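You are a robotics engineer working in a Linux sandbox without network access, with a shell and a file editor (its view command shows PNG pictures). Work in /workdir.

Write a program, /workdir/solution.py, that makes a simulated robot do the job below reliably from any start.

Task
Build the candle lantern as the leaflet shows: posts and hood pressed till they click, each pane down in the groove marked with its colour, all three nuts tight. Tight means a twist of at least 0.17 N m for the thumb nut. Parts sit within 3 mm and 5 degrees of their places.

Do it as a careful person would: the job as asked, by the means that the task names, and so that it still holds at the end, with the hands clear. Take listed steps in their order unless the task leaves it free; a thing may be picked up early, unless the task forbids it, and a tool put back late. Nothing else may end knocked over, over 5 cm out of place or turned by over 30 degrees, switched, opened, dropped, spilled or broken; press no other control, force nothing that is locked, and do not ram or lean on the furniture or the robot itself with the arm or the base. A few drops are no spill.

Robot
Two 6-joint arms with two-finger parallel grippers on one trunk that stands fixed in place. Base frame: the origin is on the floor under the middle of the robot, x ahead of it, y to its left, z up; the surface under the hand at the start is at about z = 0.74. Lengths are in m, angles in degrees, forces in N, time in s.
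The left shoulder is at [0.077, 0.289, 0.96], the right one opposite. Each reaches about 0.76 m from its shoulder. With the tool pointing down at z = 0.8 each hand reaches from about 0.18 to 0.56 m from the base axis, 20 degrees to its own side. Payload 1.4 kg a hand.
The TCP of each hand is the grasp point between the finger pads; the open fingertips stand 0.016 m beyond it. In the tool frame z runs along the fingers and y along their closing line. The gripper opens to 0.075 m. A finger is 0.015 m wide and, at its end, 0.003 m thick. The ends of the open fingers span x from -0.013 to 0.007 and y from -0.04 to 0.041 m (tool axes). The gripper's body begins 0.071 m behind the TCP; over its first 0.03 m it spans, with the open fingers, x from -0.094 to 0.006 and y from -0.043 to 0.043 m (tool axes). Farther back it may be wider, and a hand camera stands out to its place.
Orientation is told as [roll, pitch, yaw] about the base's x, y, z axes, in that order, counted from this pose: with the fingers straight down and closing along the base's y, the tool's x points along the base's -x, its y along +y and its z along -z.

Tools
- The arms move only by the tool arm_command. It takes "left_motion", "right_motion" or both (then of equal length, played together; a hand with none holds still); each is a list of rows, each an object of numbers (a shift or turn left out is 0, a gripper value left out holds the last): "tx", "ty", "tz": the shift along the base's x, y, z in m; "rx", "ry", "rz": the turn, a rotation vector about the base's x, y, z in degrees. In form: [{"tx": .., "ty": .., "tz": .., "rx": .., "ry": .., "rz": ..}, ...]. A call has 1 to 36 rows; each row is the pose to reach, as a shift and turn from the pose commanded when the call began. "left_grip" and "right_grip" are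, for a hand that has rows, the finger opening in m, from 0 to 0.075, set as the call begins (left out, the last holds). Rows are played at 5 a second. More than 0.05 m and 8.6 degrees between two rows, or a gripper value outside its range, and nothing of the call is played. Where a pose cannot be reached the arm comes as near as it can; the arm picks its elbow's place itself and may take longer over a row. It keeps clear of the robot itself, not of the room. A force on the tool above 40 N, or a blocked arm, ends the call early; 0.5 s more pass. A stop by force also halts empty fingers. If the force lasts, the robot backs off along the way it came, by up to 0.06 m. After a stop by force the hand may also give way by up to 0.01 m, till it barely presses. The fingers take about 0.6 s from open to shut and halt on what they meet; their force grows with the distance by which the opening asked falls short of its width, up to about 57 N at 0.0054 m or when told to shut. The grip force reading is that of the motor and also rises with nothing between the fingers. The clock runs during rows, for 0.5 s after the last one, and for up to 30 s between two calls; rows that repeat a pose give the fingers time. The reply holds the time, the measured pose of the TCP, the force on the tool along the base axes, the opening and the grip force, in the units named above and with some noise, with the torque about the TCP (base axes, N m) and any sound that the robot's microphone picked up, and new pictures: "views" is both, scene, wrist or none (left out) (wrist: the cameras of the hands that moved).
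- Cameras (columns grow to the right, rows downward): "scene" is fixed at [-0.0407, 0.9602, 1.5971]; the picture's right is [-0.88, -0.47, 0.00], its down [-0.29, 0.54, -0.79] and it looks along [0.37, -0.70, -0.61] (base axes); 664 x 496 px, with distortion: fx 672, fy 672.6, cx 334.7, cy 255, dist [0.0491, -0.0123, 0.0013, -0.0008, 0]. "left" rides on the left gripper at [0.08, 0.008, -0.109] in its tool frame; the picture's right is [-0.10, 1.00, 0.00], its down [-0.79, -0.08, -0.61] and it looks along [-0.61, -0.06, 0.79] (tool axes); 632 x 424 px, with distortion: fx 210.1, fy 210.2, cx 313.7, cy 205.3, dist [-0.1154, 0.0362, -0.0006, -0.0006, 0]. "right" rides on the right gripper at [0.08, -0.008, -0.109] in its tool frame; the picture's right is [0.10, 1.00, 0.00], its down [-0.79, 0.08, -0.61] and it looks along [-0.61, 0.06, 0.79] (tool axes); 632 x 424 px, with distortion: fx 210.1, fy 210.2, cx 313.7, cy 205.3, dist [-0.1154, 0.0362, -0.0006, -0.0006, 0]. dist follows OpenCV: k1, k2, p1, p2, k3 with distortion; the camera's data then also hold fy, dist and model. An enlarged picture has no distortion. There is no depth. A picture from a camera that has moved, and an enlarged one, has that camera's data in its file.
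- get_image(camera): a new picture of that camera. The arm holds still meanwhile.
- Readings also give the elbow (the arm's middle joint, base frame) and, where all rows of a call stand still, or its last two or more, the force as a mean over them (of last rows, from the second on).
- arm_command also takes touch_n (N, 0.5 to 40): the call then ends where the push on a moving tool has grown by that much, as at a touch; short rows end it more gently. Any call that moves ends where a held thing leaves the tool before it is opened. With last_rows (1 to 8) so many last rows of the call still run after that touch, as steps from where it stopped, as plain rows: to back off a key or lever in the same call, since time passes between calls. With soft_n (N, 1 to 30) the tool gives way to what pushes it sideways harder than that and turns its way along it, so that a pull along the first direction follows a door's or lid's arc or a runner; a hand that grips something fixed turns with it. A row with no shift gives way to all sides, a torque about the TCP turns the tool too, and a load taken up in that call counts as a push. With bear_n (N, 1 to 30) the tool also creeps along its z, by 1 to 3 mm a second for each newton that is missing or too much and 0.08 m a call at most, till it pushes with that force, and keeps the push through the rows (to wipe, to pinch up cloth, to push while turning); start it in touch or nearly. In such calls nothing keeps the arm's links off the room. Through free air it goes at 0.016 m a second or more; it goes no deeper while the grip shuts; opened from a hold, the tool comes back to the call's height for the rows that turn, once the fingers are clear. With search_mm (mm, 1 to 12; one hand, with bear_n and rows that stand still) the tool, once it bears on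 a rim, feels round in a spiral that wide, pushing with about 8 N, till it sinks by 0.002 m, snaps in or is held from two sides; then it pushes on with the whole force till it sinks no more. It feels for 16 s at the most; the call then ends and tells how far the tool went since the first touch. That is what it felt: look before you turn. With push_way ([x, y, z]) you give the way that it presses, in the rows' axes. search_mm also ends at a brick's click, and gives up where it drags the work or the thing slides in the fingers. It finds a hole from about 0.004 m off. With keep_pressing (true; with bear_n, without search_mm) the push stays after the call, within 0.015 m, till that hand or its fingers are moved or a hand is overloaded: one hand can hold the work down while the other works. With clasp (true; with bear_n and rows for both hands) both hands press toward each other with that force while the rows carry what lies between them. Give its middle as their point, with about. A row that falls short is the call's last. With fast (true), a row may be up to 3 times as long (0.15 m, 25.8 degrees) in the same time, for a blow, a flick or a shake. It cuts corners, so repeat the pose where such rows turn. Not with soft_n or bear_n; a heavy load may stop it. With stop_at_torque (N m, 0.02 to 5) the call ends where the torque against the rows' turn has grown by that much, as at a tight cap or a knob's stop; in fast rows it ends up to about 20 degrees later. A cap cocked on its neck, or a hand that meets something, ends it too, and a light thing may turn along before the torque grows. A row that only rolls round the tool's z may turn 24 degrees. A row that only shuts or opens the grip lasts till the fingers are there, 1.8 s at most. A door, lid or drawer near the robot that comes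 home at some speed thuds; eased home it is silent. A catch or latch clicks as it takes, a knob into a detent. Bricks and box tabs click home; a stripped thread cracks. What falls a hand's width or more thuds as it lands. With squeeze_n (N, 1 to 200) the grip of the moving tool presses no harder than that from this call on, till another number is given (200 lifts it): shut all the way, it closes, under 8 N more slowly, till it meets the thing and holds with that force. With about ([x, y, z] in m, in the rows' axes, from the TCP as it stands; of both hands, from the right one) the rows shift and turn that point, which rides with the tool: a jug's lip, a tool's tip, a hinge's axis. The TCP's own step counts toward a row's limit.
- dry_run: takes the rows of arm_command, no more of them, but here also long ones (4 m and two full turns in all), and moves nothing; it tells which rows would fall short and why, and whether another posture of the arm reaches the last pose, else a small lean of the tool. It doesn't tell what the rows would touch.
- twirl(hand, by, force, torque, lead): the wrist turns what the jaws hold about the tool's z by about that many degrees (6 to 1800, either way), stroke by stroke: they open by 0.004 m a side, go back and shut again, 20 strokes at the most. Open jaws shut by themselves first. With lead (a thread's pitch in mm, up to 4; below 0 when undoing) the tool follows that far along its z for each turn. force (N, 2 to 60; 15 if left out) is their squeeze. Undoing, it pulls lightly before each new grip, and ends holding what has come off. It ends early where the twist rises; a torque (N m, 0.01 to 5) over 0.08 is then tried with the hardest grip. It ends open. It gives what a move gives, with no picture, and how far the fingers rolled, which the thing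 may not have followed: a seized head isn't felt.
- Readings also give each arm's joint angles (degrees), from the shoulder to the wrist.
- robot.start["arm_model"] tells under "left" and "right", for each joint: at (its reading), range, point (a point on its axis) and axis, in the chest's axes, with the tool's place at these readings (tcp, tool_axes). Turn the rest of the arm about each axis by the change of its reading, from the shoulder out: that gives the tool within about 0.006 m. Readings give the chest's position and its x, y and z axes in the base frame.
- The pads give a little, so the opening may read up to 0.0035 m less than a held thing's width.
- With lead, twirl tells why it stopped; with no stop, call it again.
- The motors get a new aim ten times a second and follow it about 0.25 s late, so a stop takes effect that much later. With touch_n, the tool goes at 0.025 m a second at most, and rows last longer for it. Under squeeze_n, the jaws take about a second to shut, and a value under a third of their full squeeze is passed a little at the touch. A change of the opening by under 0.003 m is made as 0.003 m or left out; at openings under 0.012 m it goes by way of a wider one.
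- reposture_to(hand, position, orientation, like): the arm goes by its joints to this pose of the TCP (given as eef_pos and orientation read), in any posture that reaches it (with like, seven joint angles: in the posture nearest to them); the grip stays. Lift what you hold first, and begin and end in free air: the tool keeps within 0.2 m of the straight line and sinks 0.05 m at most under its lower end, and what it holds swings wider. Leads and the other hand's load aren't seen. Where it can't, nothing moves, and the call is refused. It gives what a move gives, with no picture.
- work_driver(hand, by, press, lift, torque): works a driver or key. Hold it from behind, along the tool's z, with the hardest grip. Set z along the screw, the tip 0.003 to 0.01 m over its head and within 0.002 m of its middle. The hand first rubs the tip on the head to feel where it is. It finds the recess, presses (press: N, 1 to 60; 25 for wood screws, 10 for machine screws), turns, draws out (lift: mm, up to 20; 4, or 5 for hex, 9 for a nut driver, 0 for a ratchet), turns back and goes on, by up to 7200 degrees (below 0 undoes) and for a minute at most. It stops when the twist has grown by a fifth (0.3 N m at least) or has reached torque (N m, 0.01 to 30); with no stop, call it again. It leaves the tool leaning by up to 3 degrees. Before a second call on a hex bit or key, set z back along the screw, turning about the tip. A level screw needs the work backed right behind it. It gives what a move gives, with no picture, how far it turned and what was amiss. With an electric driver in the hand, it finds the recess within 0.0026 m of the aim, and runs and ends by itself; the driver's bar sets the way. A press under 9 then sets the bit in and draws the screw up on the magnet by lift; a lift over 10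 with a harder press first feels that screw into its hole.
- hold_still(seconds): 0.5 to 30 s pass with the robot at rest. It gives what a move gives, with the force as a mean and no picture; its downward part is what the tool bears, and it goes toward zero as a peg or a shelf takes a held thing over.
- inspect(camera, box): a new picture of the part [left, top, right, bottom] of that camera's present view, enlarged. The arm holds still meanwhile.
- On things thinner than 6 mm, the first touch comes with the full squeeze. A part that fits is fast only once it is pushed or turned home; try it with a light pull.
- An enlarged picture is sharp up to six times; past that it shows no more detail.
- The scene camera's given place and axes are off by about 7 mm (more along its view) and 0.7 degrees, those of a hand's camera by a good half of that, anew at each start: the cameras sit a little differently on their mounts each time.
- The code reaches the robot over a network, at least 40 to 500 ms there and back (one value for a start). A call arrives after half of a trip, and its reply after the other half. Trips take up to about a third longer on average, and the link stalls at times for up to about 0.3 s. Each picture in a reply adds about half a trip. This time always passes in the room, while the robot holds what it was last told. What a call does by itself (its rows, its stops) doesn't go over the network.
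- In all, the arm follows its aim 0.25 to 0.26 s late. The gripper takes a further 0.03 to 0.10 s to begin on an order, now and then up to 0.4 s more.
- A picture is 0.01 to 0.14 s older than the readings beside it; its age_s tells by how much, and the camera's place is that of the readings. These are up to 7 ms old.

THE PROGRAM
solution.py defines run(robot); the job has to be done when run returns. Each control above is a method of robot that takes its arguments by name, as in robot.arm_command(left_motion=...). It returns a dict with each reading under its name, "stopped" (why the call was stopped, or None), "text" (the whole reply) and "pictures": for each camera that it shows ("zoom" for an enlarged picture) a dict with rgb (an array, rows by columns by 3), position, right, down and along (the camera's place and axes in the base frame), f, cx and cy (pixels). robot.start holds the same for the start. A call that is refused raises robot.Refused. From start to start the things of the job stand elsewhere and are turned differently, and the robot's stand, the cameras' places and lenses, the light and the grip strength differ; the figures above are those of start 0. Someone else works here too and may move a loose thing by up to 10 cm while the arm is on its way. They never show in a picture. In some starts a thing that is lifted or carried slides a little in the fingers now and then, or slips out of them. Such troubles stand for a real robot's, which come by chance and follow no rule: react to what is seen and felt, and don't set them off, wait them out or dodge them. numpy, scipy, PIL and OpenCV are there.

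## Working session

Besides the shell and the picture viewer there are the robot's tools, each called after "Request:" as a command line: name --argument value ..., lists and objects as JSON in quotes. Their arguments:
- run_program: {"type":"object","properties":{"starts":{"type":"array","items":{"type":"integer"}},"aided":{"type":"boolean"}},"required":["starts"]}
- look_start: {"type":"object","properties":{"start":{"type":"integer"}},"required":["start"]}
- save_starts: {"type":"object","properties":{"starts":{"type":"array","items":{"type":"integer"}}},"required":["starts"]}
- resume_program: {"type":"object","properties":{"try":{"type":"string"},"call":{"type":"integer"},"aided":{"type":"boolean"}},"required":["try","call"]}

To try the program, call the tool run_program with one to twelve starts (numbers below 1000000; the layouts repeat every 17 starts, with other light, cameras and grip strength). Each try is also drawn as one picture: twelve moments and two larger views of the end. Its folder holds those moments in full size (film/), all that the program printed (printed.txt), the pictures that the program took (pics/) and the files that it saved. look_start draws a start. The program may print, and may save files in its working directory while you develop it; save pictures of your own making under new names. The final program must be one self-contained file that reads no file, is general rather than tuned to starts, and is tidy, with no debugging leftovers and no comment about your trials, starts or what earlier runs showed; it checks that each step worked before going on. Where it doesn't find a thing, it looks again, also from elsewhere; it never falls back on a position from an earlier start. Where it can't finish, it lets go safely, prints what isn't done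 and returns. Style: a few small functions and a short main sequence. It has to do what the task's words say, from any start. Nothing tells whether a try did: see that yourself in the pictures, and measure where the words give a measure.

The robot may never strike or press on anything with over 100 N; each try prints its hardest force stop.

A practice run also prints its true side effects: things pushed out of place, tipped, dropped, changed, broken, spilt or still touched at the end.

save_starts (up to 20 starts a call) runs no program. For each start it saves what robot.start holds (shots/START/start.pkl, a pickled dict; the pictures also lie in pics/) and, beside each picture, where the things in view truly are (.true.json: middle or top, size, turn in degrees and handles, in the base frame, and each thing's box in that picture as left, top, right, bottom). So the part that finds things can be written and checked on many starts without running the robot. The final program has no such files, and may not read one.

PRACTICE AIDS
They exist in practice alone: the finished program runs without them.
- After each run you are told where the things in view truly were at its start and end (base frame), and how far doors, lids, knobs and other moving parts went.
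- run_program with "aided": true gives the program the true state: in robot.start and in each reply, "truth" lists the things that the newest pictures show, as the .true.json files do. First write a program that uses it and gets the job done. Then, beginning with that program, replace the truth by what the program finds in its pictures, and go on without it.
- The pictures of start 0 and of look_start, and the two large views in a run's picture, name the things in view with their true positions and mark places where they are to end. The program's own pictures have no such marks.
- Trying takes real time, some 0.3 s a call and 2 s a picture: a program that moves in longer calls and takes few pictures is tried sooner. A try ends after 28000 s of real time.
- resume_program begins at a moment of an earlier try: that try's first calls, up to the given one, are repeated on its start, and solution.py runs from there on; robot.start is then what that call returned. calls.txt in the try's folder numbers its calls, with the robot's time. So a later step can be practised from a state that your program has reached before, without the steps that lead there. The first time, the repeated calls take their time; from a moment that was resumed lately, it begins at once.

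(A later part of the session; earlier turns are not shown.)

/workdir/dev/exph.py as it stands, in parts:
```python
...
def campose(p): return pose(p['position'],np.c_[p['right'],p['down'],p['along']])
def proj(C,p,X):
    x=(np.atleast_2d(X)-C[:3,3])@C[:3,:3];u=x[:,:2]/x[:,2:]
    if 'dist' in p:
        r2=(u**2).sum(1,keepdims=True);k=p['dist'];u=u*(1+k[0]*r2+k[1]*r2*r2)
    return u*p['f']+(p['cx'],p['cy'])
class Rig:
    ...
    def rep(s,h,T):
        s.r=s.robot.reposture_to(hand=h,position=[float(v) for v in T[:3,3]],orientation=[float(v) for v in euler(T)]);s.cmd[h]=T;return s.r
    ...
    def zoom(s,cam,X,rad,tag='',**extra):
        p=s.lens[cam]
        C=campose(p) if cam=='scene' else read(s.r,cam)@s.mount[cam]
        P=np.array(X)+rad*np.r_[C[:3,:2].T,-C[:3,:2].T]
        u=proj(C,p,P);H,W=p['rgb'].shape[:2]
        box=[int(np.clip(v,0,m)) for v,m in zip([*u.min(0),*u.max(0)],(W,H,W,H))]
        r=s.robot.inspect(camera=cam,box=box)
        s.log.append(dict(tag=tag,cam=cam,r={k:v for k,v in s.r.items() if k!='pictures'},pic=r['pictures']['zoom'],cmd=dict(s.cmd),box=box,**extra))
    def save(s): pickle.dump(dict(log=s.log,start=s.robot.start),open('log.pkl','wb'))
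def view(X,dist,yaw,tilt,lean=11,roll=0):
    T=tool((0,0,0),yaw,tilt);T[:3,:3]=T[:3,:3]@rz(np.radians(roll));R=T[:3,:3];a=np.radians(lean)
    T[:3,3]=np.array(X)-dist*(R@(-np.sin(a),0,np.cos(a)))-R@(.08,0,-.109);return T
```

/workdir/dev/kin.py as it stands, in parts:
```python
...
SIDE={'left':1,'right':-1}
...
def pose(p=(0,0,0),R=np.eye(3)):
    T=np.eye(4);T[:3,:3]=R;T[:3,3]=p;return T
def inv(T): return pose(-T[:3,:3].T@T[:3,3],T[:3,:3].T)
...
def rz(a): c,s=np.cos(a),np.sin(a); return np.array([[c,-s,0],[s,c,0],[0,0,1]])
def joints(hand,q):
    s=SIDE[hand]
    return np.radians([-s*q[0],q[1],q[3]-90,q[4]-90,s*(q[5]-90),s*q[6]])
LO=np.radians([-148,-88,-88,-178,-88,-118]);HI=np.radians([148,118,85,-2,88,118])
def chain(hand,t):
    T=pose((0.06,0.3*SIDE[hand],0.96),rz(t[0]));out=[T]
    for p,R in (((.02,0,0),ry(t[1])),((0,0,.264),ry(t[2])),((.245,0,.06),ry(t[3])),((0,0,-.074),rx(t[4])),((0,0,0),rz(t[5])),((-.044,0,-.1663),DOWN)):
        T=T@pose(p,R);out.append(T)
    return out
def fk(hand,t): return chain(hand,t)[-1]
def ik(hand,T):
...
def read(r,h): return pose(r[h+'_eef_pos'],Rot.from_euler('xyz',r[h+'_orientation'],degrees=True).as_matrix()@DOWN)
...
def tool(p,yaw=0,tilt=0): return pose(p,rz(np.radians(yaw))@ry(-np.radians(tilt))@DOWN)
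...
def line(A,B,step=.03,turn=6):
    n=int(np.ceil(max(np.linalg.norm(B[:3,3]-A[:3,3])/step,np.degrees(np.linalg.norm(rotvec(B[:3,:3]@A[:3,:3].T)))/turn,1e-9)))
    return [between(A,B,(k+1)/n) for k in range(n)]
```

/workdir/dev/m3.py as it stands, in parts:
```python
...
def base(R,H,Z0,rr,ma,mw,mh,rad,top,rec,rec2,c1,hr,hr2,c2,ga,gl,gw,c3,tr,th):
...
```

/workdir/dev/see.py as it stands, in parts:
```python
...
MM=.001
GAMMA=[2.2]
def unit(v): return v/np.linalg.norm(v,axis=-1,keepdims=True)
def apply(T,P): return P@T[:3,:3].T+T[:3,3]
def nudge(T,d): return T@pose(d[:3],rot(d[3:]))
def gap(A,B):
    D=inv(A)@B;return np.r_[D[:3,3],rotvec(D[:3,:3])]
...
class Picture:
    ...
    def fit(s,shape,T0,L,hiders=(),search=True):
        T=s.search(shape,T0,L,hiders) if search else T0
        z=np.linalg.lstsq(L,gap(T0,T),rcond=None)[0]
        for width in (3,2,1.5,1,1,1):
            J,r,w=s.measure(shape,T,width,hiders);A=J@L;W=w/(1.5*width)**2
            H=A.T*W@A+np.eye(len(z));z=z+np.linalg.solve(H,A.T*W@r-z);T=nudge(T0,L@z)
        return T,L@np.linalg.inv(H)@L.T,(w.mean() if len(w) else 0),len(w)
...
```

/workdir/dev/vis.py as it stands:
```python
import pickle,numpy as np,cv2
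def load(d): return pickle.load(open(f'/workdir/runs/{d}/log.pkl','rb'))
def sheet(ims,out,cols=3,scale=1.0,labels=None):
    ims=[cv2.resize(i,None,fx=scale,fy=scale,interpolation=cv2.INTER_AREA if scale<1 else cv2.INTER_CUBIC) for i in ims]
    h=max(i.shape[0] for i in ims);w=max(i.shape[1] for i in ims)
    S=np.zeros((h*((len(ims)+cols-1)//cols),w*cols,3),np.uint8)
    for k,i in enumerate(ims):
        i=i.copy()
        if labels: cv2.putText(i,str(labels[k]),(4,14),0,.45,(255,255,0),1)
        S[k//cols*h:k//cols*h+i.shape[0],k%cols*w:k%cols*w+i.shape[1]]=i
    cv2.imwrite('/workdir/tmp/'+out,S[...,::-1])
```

```bash
cd /workdir/dev; sed -i 's/GAMMA=\[2.2\]/GAMMA=[2.0]/' see.py; cat > m4.py <<'E'
from bundle import *
from m3 import base
par=dict(R=.0917,H=.016,Z0=0,rr=.074,ma=.07375,mw=.015,mh=.004,rad=.00287,top=.1487,rec=.0275,rec2=.0264,c1=.0019,hr=.00615,hr2=.0048,c2=.0016,ga=.0641,gl=.02865,gw=.00415,c3=.002,tr=.0024,th=.135)
S=base(**par)
if __name__=='__main__':
  F=pickle.load(open('/workdir/tmp/basefits.pkl','rb'))
  for d in F:
    D=load(d)
    for r in F[d]:
        p=Picture(D['log'][r['k']]['pic']);T=r['T']@pose((0,0,-.002))
        for _ in range(2): T,r['cov'],r['q'],r['n']=p.fit(S,T,np.diag([.005]*3+[.03]*3),search=False)
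        r['T']=T
  pickle.dump(F,open('/workdir/tmp/basefits2.pkl','wb'))
E
python3 m4.py; cat > m5.py <<'E'
from see import *
import pickle
from scipy.optimize import least_squares
F=pickle.load(open('/workdir/tmp/basefits2.pkl','rb'))
AX=[2,1,1,1,0,2]
def torques(h,t):
    C=chain(h,t)
    pts=[(1.47,apply(C[1],np.array([0,0,.13]))),(.98,apply(C[2],np.array([.12,0,.055]))),(.47,apply(C[3],np.array([0,0,-.055]))),(.4,apply(C[4],np.array([0,0,0.]))),(.65,apply(C[5],np.array([0,0,-.08])))]
    return np.array([sum(np.cross(p-C[j][:3,3],(0,0,-9.81*m))@C[j][:3,AX[j]] for i,(m,p) in enumerate(pts) if i+1>=j) for j in range(6)])
def prep(r):
    e=r['e'];h=e['cam'];Tr=read(e['r'],h);t=joints(h,e['r'][h+'_joint angles'])
    t2=ik(h,Tr)[0]
    r['t']=t2;r['M']=inv(fk(h,t2))@r['C'];r['tau']=torques(h,t2);r['dq']=ik(h,e['cmd'][h])[0]-t2
    r['W']=np.linalg.cholesky(np.linalg.inv(r['cov']+np.diag([.0003]*3+[.0015]*3)**2)).T
def model(x,r,h,use):
    t=r['t']+x[0:6]+x[6:12]*r['tau']+x[12:18]*np.tanh(r['tau']/.05)+x[18:24]*np.clip(r['dq']/.004,-1,1)
    C=nudge(pose(),x[33:39])@fk(h,t)@nudge(r['M'],x[24:30]);B=nudge(r['B'],np.r_[x[30:32],0,0,0,x[32]])
    return gap(r['T'],inv(C)@B)
if __name__=='__main__':
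 for name,sd in (('offsets',[.05]*6+[0]*18+[.004]*3+[.007]*3+[.0004,.0004,.006]+[0]*6),
  ('sag',[.05]*6+[0,.01,.01,.03,.03,.03]+[0]*12+[.004]*3+[.007]*3+[.0004,.0004,.006]+[0]*6),
  ('sag+play',[.05]*6+[0,.01,.01,.03,.03,.03]+[0,0,0,.01,.01,.01]+[.01]*6+[.004]*3+[.007]*3+[.0004,.0004,.006]+[0]*6),
  ('+root',[.05]*6+[0,.01,.01,.03,.03,.03]+[0,0,0,.01,.01,.01]+[.01]*6+[.004]*3+[.007]*3+[.0004,.0004,.006]+[.005]*3+[.01]*3)):
  sd=np.array(sd);print(name)
  for d in F:
   for h in SIDE:
    R=[r for r in F[d] if r['e']['cam']==h]
    for r in R: prep(r)
    f=lambda z:np.concatenate([r['W']@model(z*sd,r,h,0) for r in R]+[z])
    z=least_squares(f,np.zeros(len(sd)),max_nfev=6).x;x=z*sd
    E=np.array([model(x,r,h,0) for r in R]);o=lambda v:np.round(np.degrees(v),2)
    print(d[4:],h[0],'rms',np.round(E[:,:3].std(0)*1000,2),o(E[:,3:].std(0)),'off',o(x[:6]),*(['sag',o(x[7:12])] if sd[7] else []),*(['play',o(x[15:18]),o(x[18:24])] if sd[18] else ['mount',np.round(x[24:27]*1000,1),o(x[27:30])]))
E
python3 m5.py
```

```text
offsets
start2 l rms [0.83 1.15 1.96] [0.18 0.18 0.22] off [-1.39 -1.22  0.73 -4.9   0.93  1.83] mount [-4.5 -5.3  1. ] [-0.75  0.43  0.31]
start2 r rms [1.03 1.17 0.67] [0.09 0.1  0.17] off [-0.42  0.44  0.18  1.11  0.87  4.24] mount [ 0.  -1.1  7.2] [-0.3  -0.03 -0.16]
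start4 l rms [0.65 1.04 0.7 ] [0.08 0.06 0.15] off [-0.49 -0.57  0.56 -1.31  0.44 -2.65] mount [-0.8 -4.7 -4.2] [0.17 0.14 0.14]
start4 r rms [0.75 1.04 0.51] [0.13 0.1  0.13] off [-0.23  0.02  0.34 -0.08  0.23 -1.48] mount [-0.7  2.9 -3.3] [ 0.36 -0.05  0.02]
start10 l rms [0.83 1.18 0.42] [0.08 0.14 0.16] off [ 0.53  0.05  0.66  0.08 -1.16 -0.69] mount [ 0.7  5.4 -3.8] [-0.45  0.2   0.18]
start10 r rms [0.83 1.53 0.59] [0.07 0.09 0.16] off [ 0.33 -0.29  0.52 -1.08 -0.93  2.  ] mount [-0.6 -4.9  5.3] [-0.09 -0.54 -0.42]
start3 l rms [0.53 1.05 0.48] [0.06 0.07 0.15] off [ 0.32 -0.1   0.27  0.43 -0.43  1.53] mount [ 3.6 -0.1  8.7] [ 0.24  0.04 -0.13]
start3 r rms [4.77 2.24 4.6 ] [0.31 0.75 0.19] off [ 0.37  2.11 -3.08  5.66 -2.56  3.8 ] mount [-7.1 -7.4  1.3] [0.17 0.47 0.77]
sag
start2 l rms [0.76 1.25 0.76] [0.15 0.3  0.18] off [-1.01 -5.26  6.95 -6.4   0.28  1.27] sag [ 0.22 -0.55  0.81  2.19 -0.  ] mount [-5.3 -4.4  2.3] [-0.88  0.4   0.48]
start2 r rms [0.96 1.12 0.64] [0.11 0.09 0.15] off [-0.4   0.78  0.64  0.87  0.86  4.36] sag [-0.02 -0.16  0.78  0.41  0.  ] mount [-0.7 -2.2  8. ] [-0.47  0.02 -0.11]
start4 l rms [0.66 0.98 0.42] [0.08 0.06 0.14] off [-0.45 -1.66  0.16 -1.35  0.31 -2.78] sag [ 0.08  0.11  0.36  0.57 -0.  ] mount [-0.7 -6.  -3. ] [0.12 0.17 0.18]
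start4 r rms [0.73 1.02 0.52] [0.1  0.11 0.13] off [-0.21 -0.52  0.09 -0.1   0.22 -1.42] sag [0.03 0.07 0.17 0.39 0.  ] mount [-0.9  2.2 -2.6] [ 0.3  -0.05  0.04]
start10 l rms [0.78 1.17 0.44] [0.08 0.14 0.17] off [ 0.51  0.23 -0.18  0.14 -1.15 -0.61] sag [ 0.    0.08  0.08 -0.26  0.  ] mount [ 0.5  5.2 -3.8] [-0.4   0.25  0.22]
start10 r rms [0.83 1.5  0.54] [0.07 0.1  0.15] off [ 0.34 -1.38  0.97 -1.69 -0.93  1.98] sag [0.06 0.01 0.47 0.27 0.  ] mount [-0.6 -5.9  6.6] [-0.04 -0.56 -0.42]
start3 l rms [0.47 1.   0.42] [0.06 0.07 0.15] off [ 0.29 -0.13 -0.94  0.55 -0.42  1.55] sag [ 0.01  0.14  0.24 -0.05  0.  ] mount [ 3.9 -1.2  9.4] [ 0.24  0.04 -0.12]
start3 r rms [4.56 2.23 4.54] [0.27 0.66 0.27] off [ 0.27  3.73  4.26  4.38 -2.43  3.6 ] sag [-0.14 -1.06 -0.2  -1.48  0.  ] mount [-6.4 -1.9 -2.6] [0.36 0.34 0.58]
sag+play
start2 l rms [0.57 0.74 0.6 ] [0.16 0.29 0.14] off [-0.93 -5.47  7.72 -6.37  0.17  0.93] sag [ 0.24 -0.64  0.91  1.67  0.  ] play [-0.25  0.11 -0.  ] [-0.16 -0.03 -0.03 -0.01 -0.12 -0.  ]
start2 r rms [0.35 0.37 0.41] [0.1  0.1  0.07] off [-0.43  0.73 -0.34  1.2   0.82  4.43] sag [-0.01 -0.04  0.56 -0.09  0.  ] play [ 0.05  0.14 -0.  ] [-0.17 -0.05 -0.   -0.01 -0.07 -0.05]
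start4 l rms [0.24 0.28 0.35] [0.08 0.07 0.08] off [-0.43 -1.67  1.18 -1.55  0.28 -2.8 ] sag [ 0.08 -0.03  0.44  0.53 -0.  ] play [-0.06  0.07  0.  ] [-0.16 -0.04 -0.01 -0.02 -0.05 -0.05]
start4 r rms [0.34 0.35 0.37] [0.1  0.12 0.07] off [-0.18 -0.34  0.28 -0.14  0.18 -1.32] sag [ 0.04 -0.01  0.32  0.25  0.  ] play [-0.01  0.08 -0.  ] [-0.19 -0.07 -0.02  0.01 -0.05 -0.04]
start10 l rms [0.28 0.37 0.34] [0.09 0.14 0.12] off [ 0.51  0.19 -0.64  0.3  -1.16 -0.46] sag [ 0.01  0.11  0.09 -0.68 -0.  ] play [0.01 0.04 0.  ] [-0.15 -0.04 -0.01 -0.   -0.07 -0.05]
start10 r rms [0.27 0.34 0.35] [0.07 0.07 0.07] off [ 0.41 -1.07  1.8  -1.56 -1.11  1.65] sag [ 0.06 -0.15  0.23  0.92 -0.  ] play [-0.06 -0.11 -0.  ] [-0.18 -0.05 -0.02 -0.03 -0.05 -0.03]
start3 l rms [0.23 0.36 0.27] [0.06 0.07 0.1 ] off [ 0.35 -0.09  0.23  0.22 -0.45  1.47] sag [ 0.01 -0.02  0.34  0.61  0.  ] play [ 0.01 -0.03 -0.  ] [-0.16 -0.05 -0.03 -0.02 -0.04 -0.06]
start3 r rms [4.37 1.95 4.42] [0.28 0.65 0.29] off [ 0.22  4.    4.84  4.09 -2.45  3.55] sag [-0.16 -1.18 -0.05 -1.3   0.  ] play [ 0.16 -0.02  0.  ] [-0.23  0.03  0.12  0.07 -0.06 -0.18]
+root
start2 l rms [0.43 0.5  0.22] [0.05 0.05 0.07] off [-0.45  0.22  1.42 -5.94 -0.05  1.25] sag [ 0.04 -0.24  0.56 -0.16  0.  ] play [-0.24  0.11 -0.  ] [-0.13 -0.03 -0.01 -0.02 -0.09 -0.01]
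start2 r rms [0.3  0.37 0.25] [0.05 0.04 0.05] off [-1.08 -0.15 -0.42  1.58  0.96  4.21] sag [ 0.03  0.06  0.31  0.25 -0.  ] play [0.06 0.13 0.  ] [-0.17 -0.03  0.01 -0.01 -0.06 -0.03]
start4 l rms [0.2  0.27 0.14] [0.05 0.04 0.04] off [ 0.64 -0.38 -0.04 -1.31  0.06 -2.53] sag [ 0.06  0.06  0.28  0.36 -0.  ] play [-0.05  0.07  0.  ] [-0.15 -0.03 -0.01 -0.02 -0.05 -0.05]
start4 r rms [0.25 0.32 0.16] [0.05 0.04 0.06] off [-0.86 -0.06 -0.36  0.18  0.33 -1.55] sag [ 0.04  0.08  0.2   0.65 -0.  ] play [ 0.01  0.06 -0.  ] [-0.18 -0.04 -0.    0.01 -0.06 -0.04]
start10 l rms [0.15 0.26 0.17] [0.04 0.03 0.05] off [ 1.6   0.43  0.45  0.09 -1.3  -0.27] sag [ 0.03  0.01  0.3   0.33 -0.  ] play [0.   0.07 0.  ] [-0.17 -0.04 -0.01 -0.01 -0.05 -0.03]
start10 r rms [0.24 0.35 0.18] [0.05 0.02 0.05] off [-0.3   0.31  0.3  -1.45 -0.79  1.34] sag [ 0.03 -0.02  0.19  1.07  0.  ] play [-0.06 -0.09 -0.  ] [-0.18 -0.05 -0.02 -0.03 -0.04 -0.03]
start3 l rms [0.18 0.31 0.12] [0.04 0.03 0.06] off [ 0.79  0.01  0.93  0.05 -0.66  1.76] sag [ 0.04 -0.07  0.36  1.08  0.  ] play [ 0.   -0.03  0.  ] [-0.16 -0.05 -0.03 -0.02 -0.04 -0.05]
start3 r rms [4.19 2.18 4.29] [0.24 0.65 0.19] off [-0.46  2.96  8.15  3.4  -2.46  3.75] sag [-0.1  -1.4   0.27  2.26  0.  ] play [ 0.14 -0.22 -0.  ] [-0.26 -0.02  0.07  0.07 -0.04 -0.2 ]
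```

```bash
cd /workdir; cat >> dev/exph.py <<'E'
def ground(p,uv,z):
    u=cv2.undistortPoints(np.array([[uv]],float),np.array([[p['f'],0,p['cx']],[0,p['f'],p['cy']],[0,0,1]]),np.array(p.get('dist',np.zeros(5))))[0,0]
    C=campose(p);d=C[:3,:3]@(*u,1);return C[:3,3]+d*(z-C[2,3])/d[2]
def okpose(g,h,T,zmin=.93):
    t,m=ik(h,T)
    return not(m<.004 or T[2,3]<zmin or (T@g.mount[h])[2,3]<zmin or (t<LO+.05).any() or (t>HI-.05).any())
E
cat > exp3.py <<'E'
def run(robot):
    g=Rig(robot);rng=np.random.default_rng(1)
    for h in SIDE: g.rep(h,tool((.27,.46*SIDE[h],1.0)))
    tr=g.truth;sc=g.lens['scene']
    if abs(tr['lantern base']['centre'][1]-.091)<.002:
        h='left'
        for grip in (.075,0):
            robot.arm_command(left_motion=[{}]*4,left_grip=grip)
            for p,yaw,tilt,roll in (((.62,.05,1.05),-30,70,0),((.62,.05,1.05),-30,70,90),((.62,.05,1.05),-30,70,-90),((.6,.0,1.05),-50,70,45),((.45,.1,.98),-30,20,0),((.45,.1,.98),-100,20,0)):
                T=tool(p,yaw,tilt);T[:3,:3]=T[:3,:3]@rz(np.radians(roll))
                g.rep(h,T);g.r=robot.hold_still(seconds=.5)
                g.zoom('scene',(T@pose((0,0,-.12)))[:3,3],.16,'grip',grip=grip)
        g.rep(h,tool((.27,.5,1.0)))
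    else:
        things={'cup':(*tr['candle cup']['centre'],),'candle':tr['lantern candle']['centre'],'roof':tr['copper roof']['centre'],'frame':tr['slotted frame']['centre'],'nut':tr['thumb nut']['centre'],'hood':ground(sc,(481,432),.765),'posts':(.473,-.19,.8),'panes':(.483,.306,.8)}
        rad=dict(cup=.06,candle=.07,roof=.13,frame=.13,nut=.06,hood=.06,posts=.15,panes=.16)
        for n,X in things.items():
            h='left' if X[1]>0 else 'right';k=0
            g.zoom('scene',X,rad[n]*.9,n,X=X)
            while k<6:
                az=np.degrees(np.arctan2(X[1]-.3*SIDE[h],X[0]-.06))
                T=view(X,rng.uniform(.2,.34) if rad[n]<.1 else rng.uniform(.3,.4),az+rng.uniform(-100,100),rng.uniform(0,50),rng.uniform(12,22),0)
                if not okpose(g,h,T,.91): continue
                k+=1
                try: g.rep(h,T)
                except robot.Refused as e: print(e);continue
                g.r=robot.hold_still(seconds=.5)
                g.zoom(h,X,rad[n],n,X=X)
            g.rep(h,tool((.27,.46*SIDE[h],1.0)))
    for h in SIDE:
        g.rep(h,view((.5,.55*SIDE[h],.74),.36,30*SIDE[h],30))
        for grip in (.075,.05,.03,.013,0):
            g.r=robot.arm_command(**{h+'_motion':[{}]*5,h+'_grip':grip})
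            g.zoom(h,(read(g.r,h)@pose((0,0,-.01)))[:3,3],.045,'fingers',grip=grip)
    g.save()
E
cat dev/kin.py dev/exph.py exp3.py > solution.py
cd dev; cat > m6.py <<'E'
from kin import *
exec(open('exph.py').read())
from vis import *
ims=[]
for s in range(17):
    d=pickle.load(open(f'/workdir/shots/{s}/start.pkl','rb'));p=d['pictures']['scene']
    xs=np.arange(1.1,.15,-.0025);ys=np.arange(.75,-.7,-.0025)
    X=np.stack([*np.meshgrid(xs,ys,indexing='ij'),np.full((len(xs),len(ys)),.74)],-1)
    u=proj(campose(p),p,X.reshape(-1,3)).reshape(len(xs),len(ys),2).astype('f4')
    im=cv2.remap(p['rgb'],u,None,cv2.INTER_LINEAR)
    for x in (.3,.4,.5,.7,.9): cv2.line(im,(0,round((1.1-x)/.0025)),(30,round((1.1-x)/.0025)),(255,0,0),1)
    cv2.line(im,(0,320),(600,320),(255,0,0),1)
    for sg in (1,-1): cv2.circle(im,(round((.75-.3*sg)/.0025),round(1.04/.0025)),round(.68/.0025),(0,0,255),1)
    ims.append(im)
sheet(ims,'a.png',4,.85,list(range(17)))
E
python3 m6.py
```

```text
(no output)
```

Request:
run_program --starts '[2,3]' --aided true

```text
start 2: the program crashed; ended at 2 s after 2 calls; force stops 0; side effects: none; picture: runs/005_start2/film.png
truly, at the start (base frame, m): lantern base middle [0.573, 0.074, 0.815], turned -1.0 degrees; column sleeve middle [0.468, -0.209, 0.804], turned -105.0 degrees; column sleeve middle [0.459, -0.244, 0.804], turned -105.0 degrees; column sleeve middle [0.449, -0.278, 0.804], turned -105.0 degrees; candle cup middle [0.723, -0.319, 0.749], turned -41.0 degrees; lantern candle middle [0.393, 0.285, 0.775], turned -86.0 degrees; slotted frame middle [0.692, 0.284, 0.746], turned -103.0 degrees; orange pane middle [0.477, 0.396, 0.808], turned 4.0 degrees; teal pane middle [0.479, 0.36, 0.808], turned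 4.0 degrees; orange pane middle [0.486, 0.252, 0.808], turned 4.0 degrees; teal pane middle [0.481, 0.324, 0.808], turned 4.0 degrees; orange pane middle [0.483, 0.288, 0.808], turned 4.0 degrees; teal pane middle [0.488, 0.216, 0.808], turned 4.0 degrees; copper roof middle [0.652, -0.146, 0.773], turned 6.0 degrees; corner post middle [0.497, -0.105, 0.804], turned -105.0 degrees; thumb nut middle [0.425, 0.087, 0.747], turned -172.0 degrees
truly, at the end (base frame, m): lantern base middle [0.573, 0.074, 0.815], turned -1.0 degrees; column sleeve middle [0.468, -0.209, 0.804], turned -105.0 degrees; column sleeve middle [0.459, -0.244, 0.804], turned -105.0 degrees; column sleeve middle [0.449, -0.278, 0.804], turned -105.0 degrees; candle cup middle [0.723, -0.319, 0.749], turned -41.0 degrees; lantern candle middle [0.393, 0.285, 0.775], turned -86.0 degrees; slotted frame middle [0.692, 0.284, 0.746], turned -103.0 degrees; orange pane middle [0.477, 0.396, 0.808], turned 4.0 degrees; teal pane middle [0.479, 0.36, 0.808], turned 4.0 degrees; orange pane middle [0.486, 0.252, 0.808], turned 4.0 degrees; teal pane middle [0.481, 0.324, 0.808], turned 4.0 degrees; orange pane middle [0.483, 0.288, 0.808], turned 4.0 degrees; teal pane middle [0.488, 0.216, 0.808], turned 4.0 degrees; copper roof middle [0.652, -0.146, 0.773], turned 6.0 degrees; corner post middle [0.497, -0.105, 0.804], turned -105.0 degrees; thumb nut middle [0.425, 0.087, 0.747], turned -172.0 degrees
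Traceback (most recent call last):
  File "solution.py", line 105, in run
    g.zoom('scene',X,rad[n]*.9,n,X=X)
    ~~~~~~^^^^^^^^^^^^^^^^^^^^^^^^^^^
TypeError: Rig.zoom() got multiple values for argument 'X'

start 3: the program ran to its end; ended at 79 s after 63 calls; force stops 0; side effects: none; picture: runs/005_start3/film.png
truly, at the start (base frame, m): lantern base middle [0.575, 0.091, 0.815], turned -177.0 degrees; column sleeve middle [0.469, -0.15, 0.804], turned -98.0 degrees; column sleeve middle [0.464, -0.186, 0.804], turned -98.0 degrees; column sleeve middle [0.459, -0.221, 0.804], turned -98.0 degrees; candle cup middle [0.531, -0.392, 0.749], turned -41.0 degrees; lantern candle middle [0.645, 0.518, 0.775], turned 116.0 degrees; slotted frame middle [0.672, 0.326, 0.746], turned -90.0 degrees; orange pane middle [0.464, 0.428, 0.808], turned 3.0 degrees; teal pane middle [0.466, 0.392, 0.808], turned 3.0 degrees; orange pane middle [0.471, 0.284, 0.808], turned 3.0 degrees; teal pane middle [0.467, 0.356, 0.808], turned 3.0 degrees; orange pane middle [0.469, 0.32, 0.808], turned 3.0 degrees; teal pane middle [0.473, 0.248, 0.808], turned 3.0 degrees; copper roof middle [0.626, -0.154, 0.773], turned -88.0 degrees; corner post middle [0.484, -0.043, 0.804], turned -98.0 degrees; thumb nut middle [0.542, 0.296, 0.747], turned 177.0 degrees
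truly, at the end (base frame, m): lantern base middle [0.575, 0.091, 0.815], turned -177.0 degrees; column sleeve middle [0.469, -0.15, 0.804], turned -98.0 degrees; column sleeve middle [0.464, -0.186, 0.804], turned -98.0 degrees; column sleeve middle [0.459, -0.221, 0.804], turned -98.0 degrees; candle cup middle [0.531, -0.392, 0.749], turned -41.0 degrees; lantern candle middle [0.645, 0.518, 0.775], turned 116.0 degrees; slotted frame middle [0.672, 0.326, 0.746], turned -90.0 degrees; orange pane middle [0.464, 0.428, 0.808], turned 3.0 degrees; teal pane middle [0.466, 0.392, 0.808], turned 3.0 degrees; orange pane middle [0.471, 0.284, 0.808], turned 3.0 degrees; teal pane middle [0.467, 0.356, 0.808], turned 3.0 degrees; orange pane middle [0.469, 0.32, 0.808], turned 3.0 degrees; teal pane middle [0.473, 0.248, 0.808], turned 3.0 degrees; copper roof middle [0.626, -0.154, 0.773], turned -88.0 degrees; corner post middle [0.484, -0.043, 0.804], turned -98.0 degrees; thumb nut middle [0.542, 0.296, 0.747], turned 177.0 degrees
```

View /workdir/tmp/a.png

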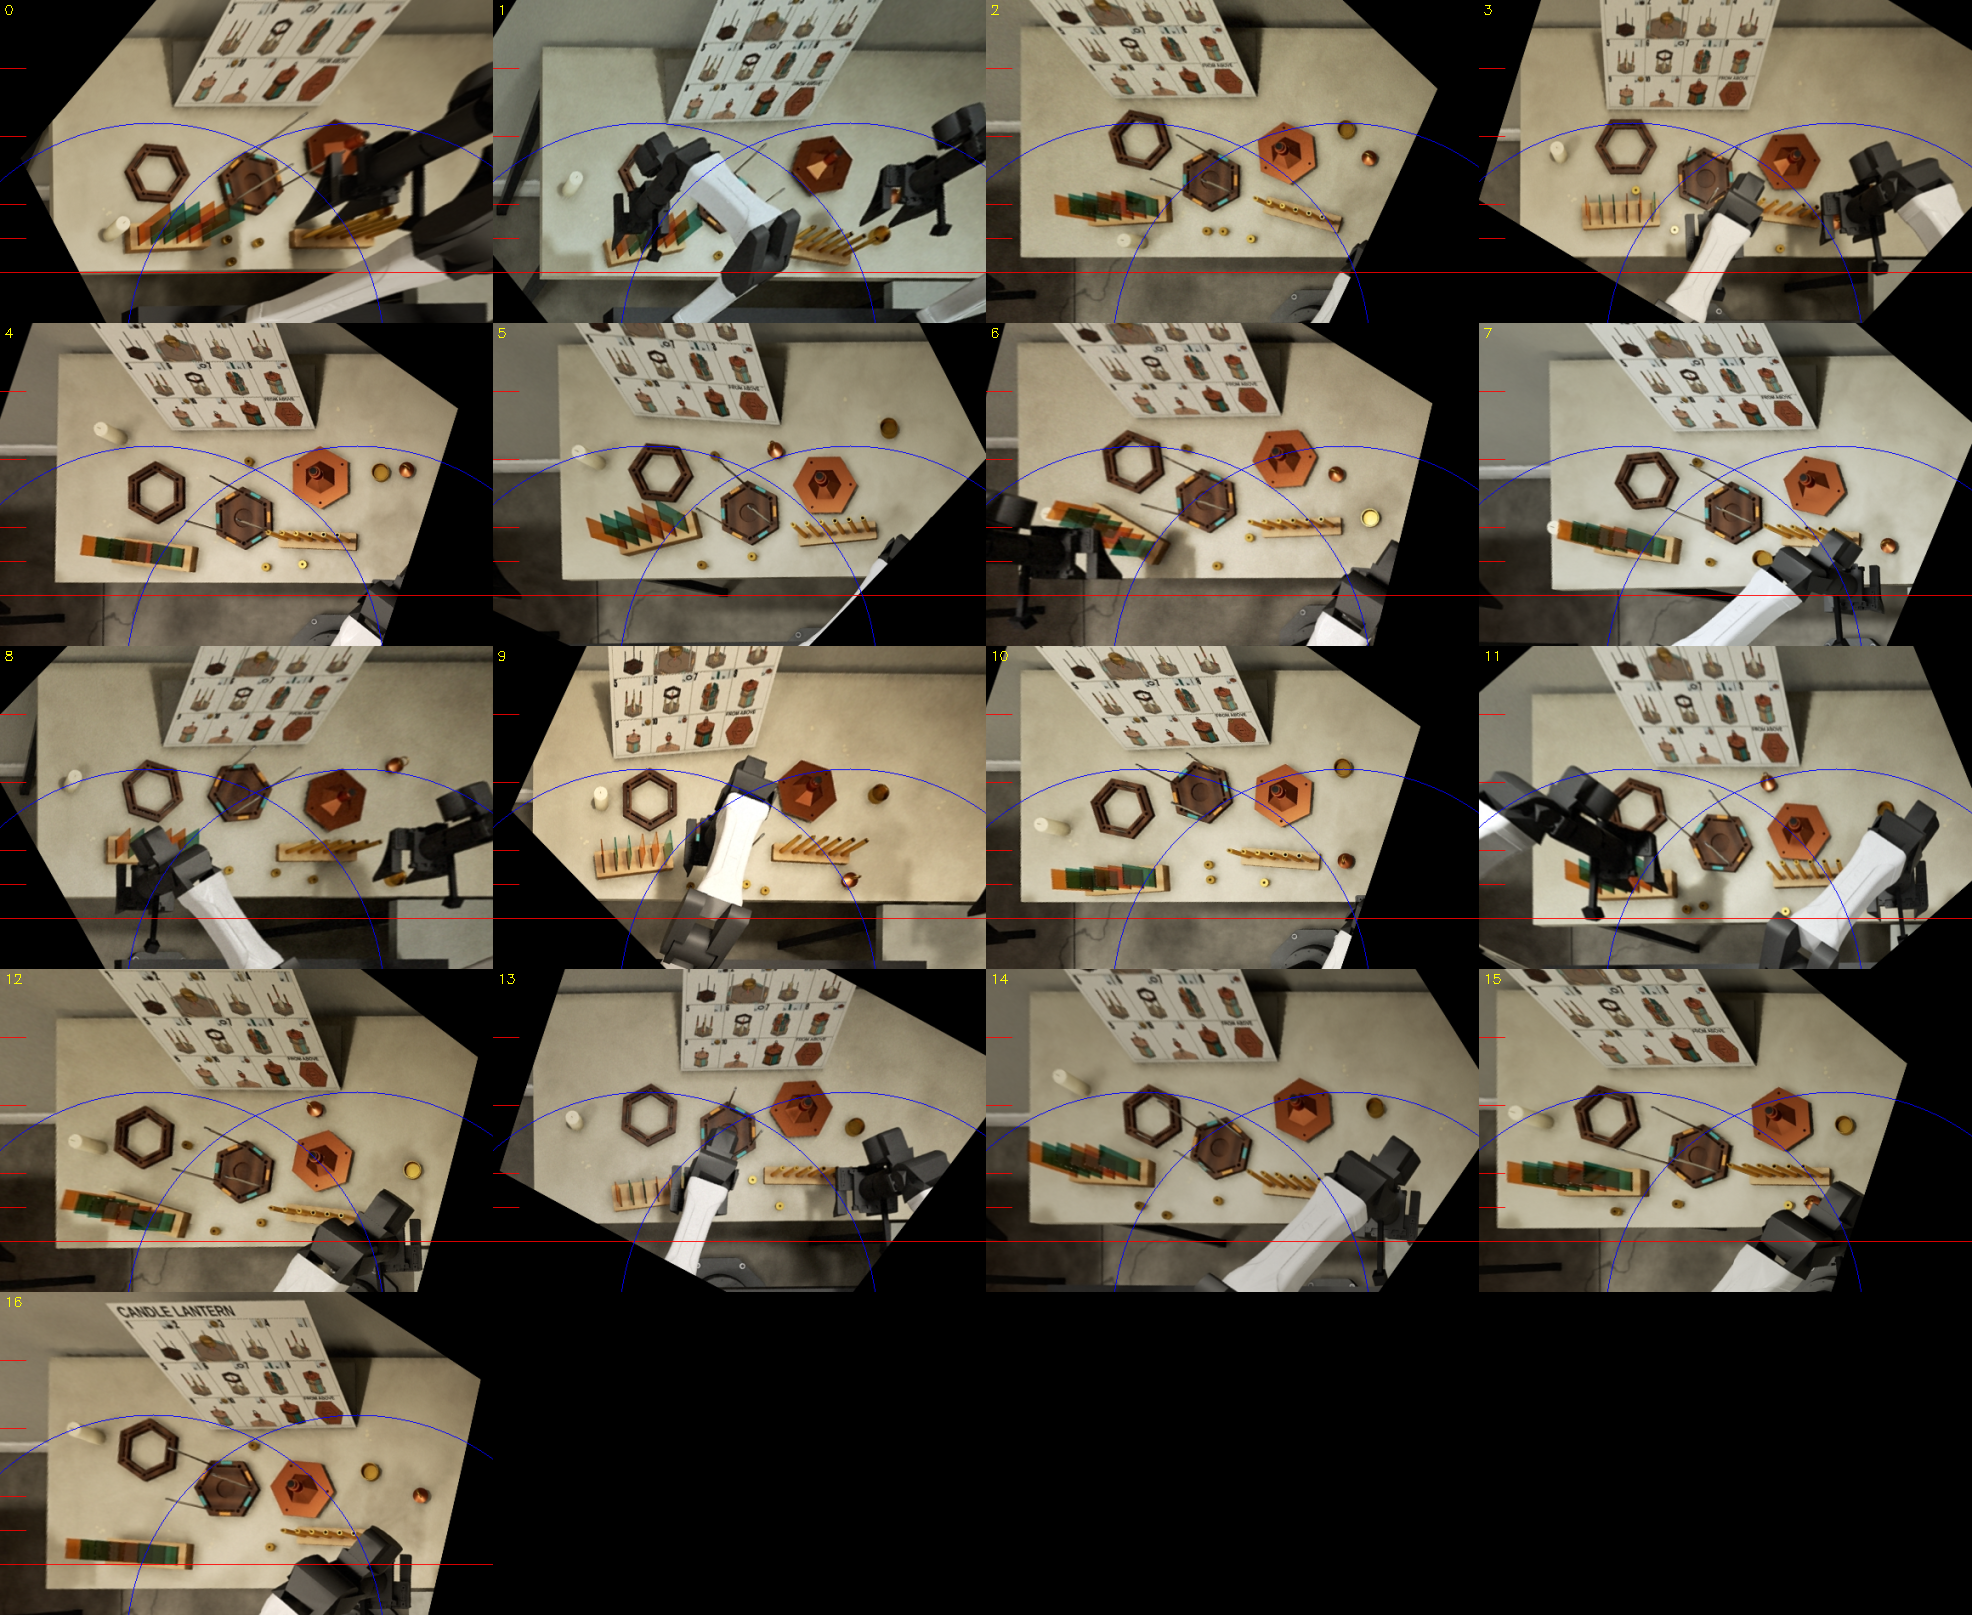

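```bash
cd /workdir; sed -i 's/,X=X)/,at=X)/' exp3.py; cat dev/kin.py dev/exph.py exp3.py > solution.py
cd dev; cat > m7.py <<'E'
from see import *
from vis import *
exec(open('exph.py').read())
D=load('005_start3');ims=[]
for e in D['log']:
    if e['tag']=='grip':
        p=e['pic'];T=read(e['r'],'left');im=p['rgb'].copy()
        im=(255*(im/255)**.7).astype('u1')
        ims.append(im)
sheet([ims[k] for k in (0,1,2,3,6,7)],'a.png',3)
E
python3 m7.py
```

```text
(no output)
```

Request:
run_program --starts '[2]' --aided true

```text
start 2: the program ran to its end; ended at 156 s after 184 calls; force stops 0; side effects: none; picture: runs/006_start2/film.png
truly, at the start (base frame, m): lantern base middle [0.573, 0.074, 0.815], turned -1.0 degrees; column sleeve middle [0.468, -0.209, 0.804], turned -105.0 degrees; column sleeve middle [0.459, -0.244, 0.804], turned -105.0 degrees; column sleeve middle [0.449, -0.278, 0.804], turned -105.0 degrees; candle cup middle [0.723, -0.319, 0.749], turned -41.0 degrees; lantern candle middle [0.393, 0.285, 0.775], turned -86.0 degrees; slotted frame middle [0.692, 0.284, 0.746], turned -103.0 degrees; orange pane middle [0.477, 0.396, 0.808], turned 4.0 degrees; teal pane middle [0.479, 0.36, 0.808], turned 4.0 degrees; orange pane middle [0.486, 0.252, 0.808], turned 4.0 degrees; teal pane middle [0.481, 0.324, 0.808], turned 4.0 degrees; orange pane middle [0.483, 0.288, 0.808], turned 4.0 degrees; teal pane middle [0.488, 0.216, 0.808], turned 4.0 degrees; copper roof middle [0.652, -0.146, 0.773], turned 6.0 degrees; corner post middle [0.497, -0.105, 0.804], turned -105.0 degrees; thumb nut middle [0.425, 0.087, 0.747], turned -172.0 degrees
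truly, at the end (base frame, m): lantern base middle [0.573, 0.074, 0.815], turned -1.0 degrees; column sleeve middle [0.468, -0.209, 0.804], turned -105.0 degrees; column sleeve middle [0.459, -0.244, 0.804], turned -105.0 degrees; column sleeve middle [0.449, -0.278, 0.804], turned -105.0 degrees; candle cup middle [0.723, -0.319, 0.749], turned -41.0 degrees; lantern candle middle [0.393, 0.285, 0.775], turned -86.0 degrees; slotted frame middle [0.692, 0.284, 0.746], turned -103.0 degrees; orange pane middle [0.477, 0.396, 0.808], turned 4.0 degrees; teal pane middle [0.479, 0.36, 0.808], turned 4.0 degrees; orange pane middle [0.486, 0.252, 0.808], turned 4.0 degrees; teal pane middle [0.481, 0.324, 0.808], turned 4.0 degrees; orange pane middle [0.483, 0.288, 0.808], turned 4.0 degrees; teal pane middle [0.488, 0.216, 0.808], turned 4.0 degrees; copper roof middle [0.652, -0.146, 0.773], turned 6.0 degrees; corner post middle [0.497, -0.105, 0.804], turned -105.0 degrees; thumb nut middle [0.425, 0.087, 0.747], turned -172.0 degrees
```

View /workdir/tmp/a.png

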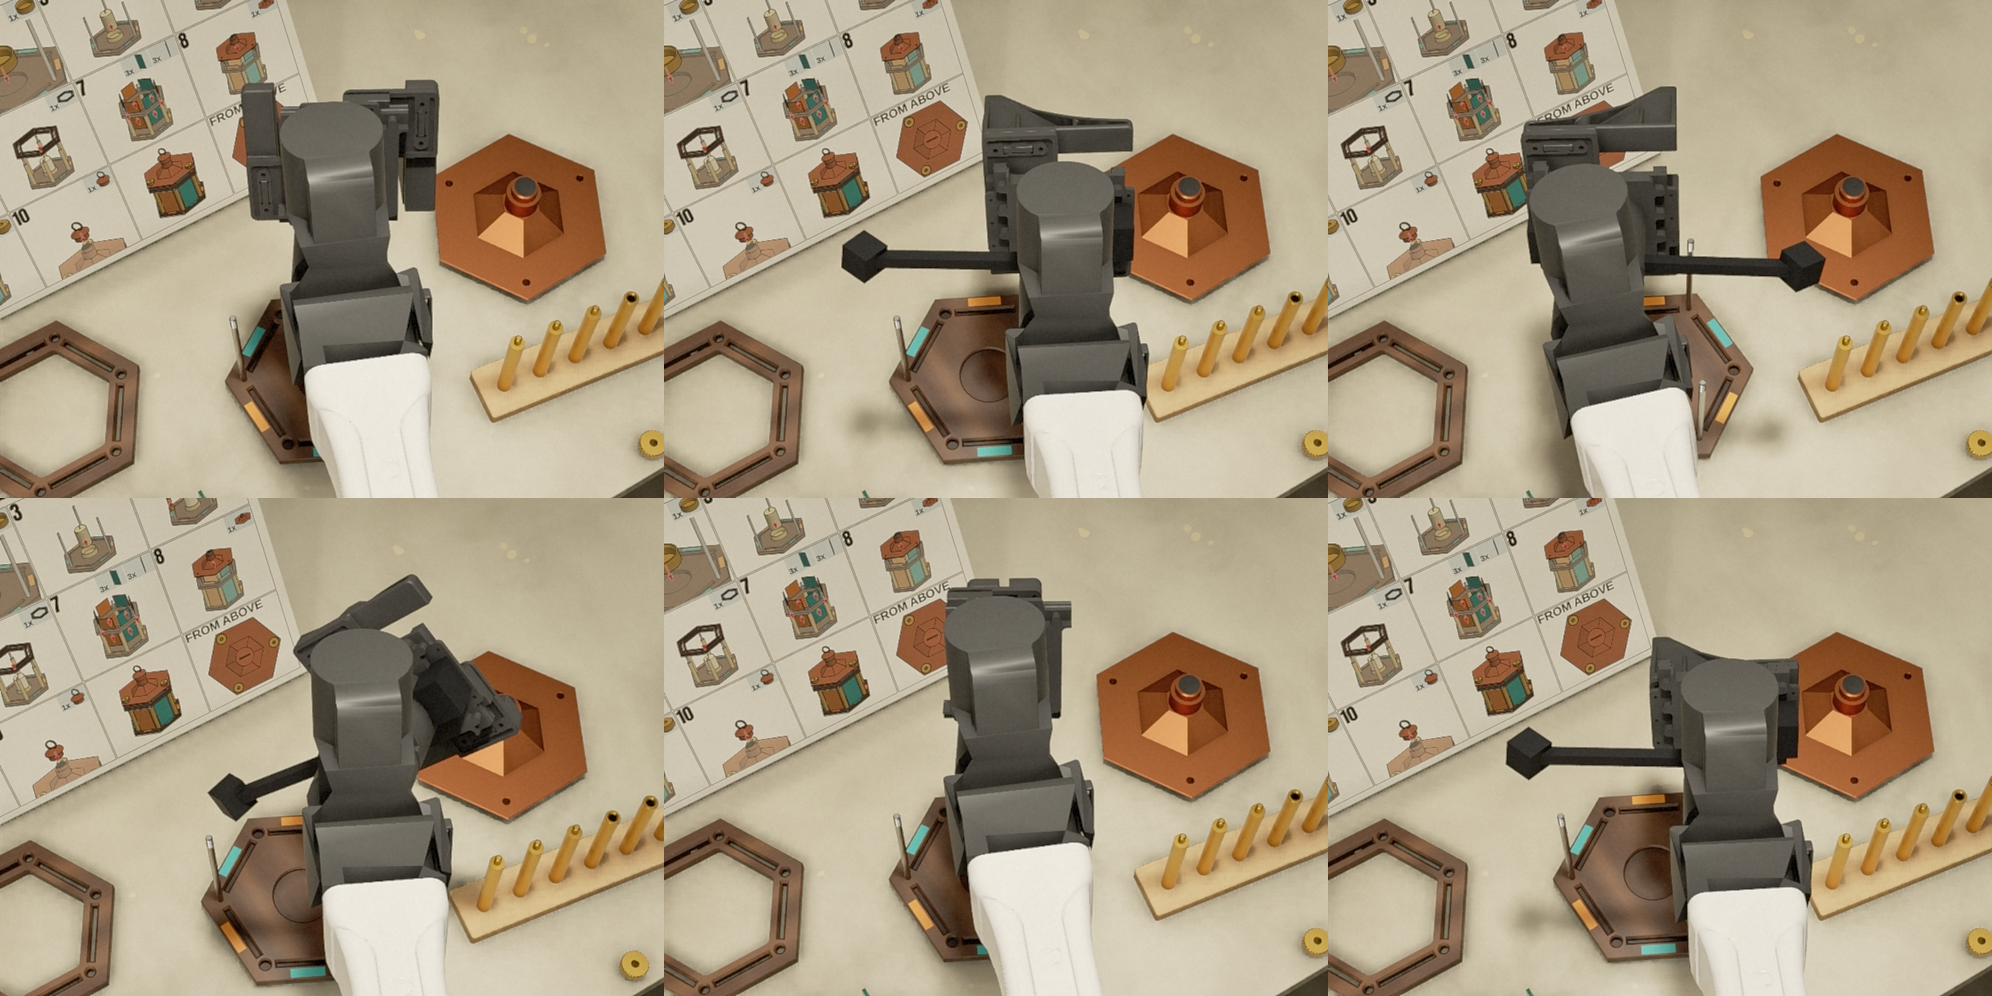

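```bash
cd /workdir/dev; python3 - <<'E'
from vis import *
D=load('006_start2')['log']
def pick(t,ks): 
    L=[(i,e) for i,e in enumerate(D) if e['tag']==t];return [L[k] for k in ks]
A=pick('cup',(0,1))+pick('nut',(1,))+pick('hood',(0,1,2))+pick('candle',(1,))+pick('roof',(1,2))
sheet([e['pic']['rgb'][:424,:632] for i,e in A],'a.png',3,1,[(i,e['tag'],e['pic']['f']) for i,e in A])
A=pick('posts',(1,2))+pick('panes',(1,2))+pick('fingers',(0,3))
sheet([(255*(e['pic']['rgb']/255)**(.6 if e['tag']=='fingers' else 1)).astype('u1') for i,e in A],'b.png',3,1,[(i,e['tag'],e['pic']['f']) for i,e in A])
E
```

```text
(no output)
```

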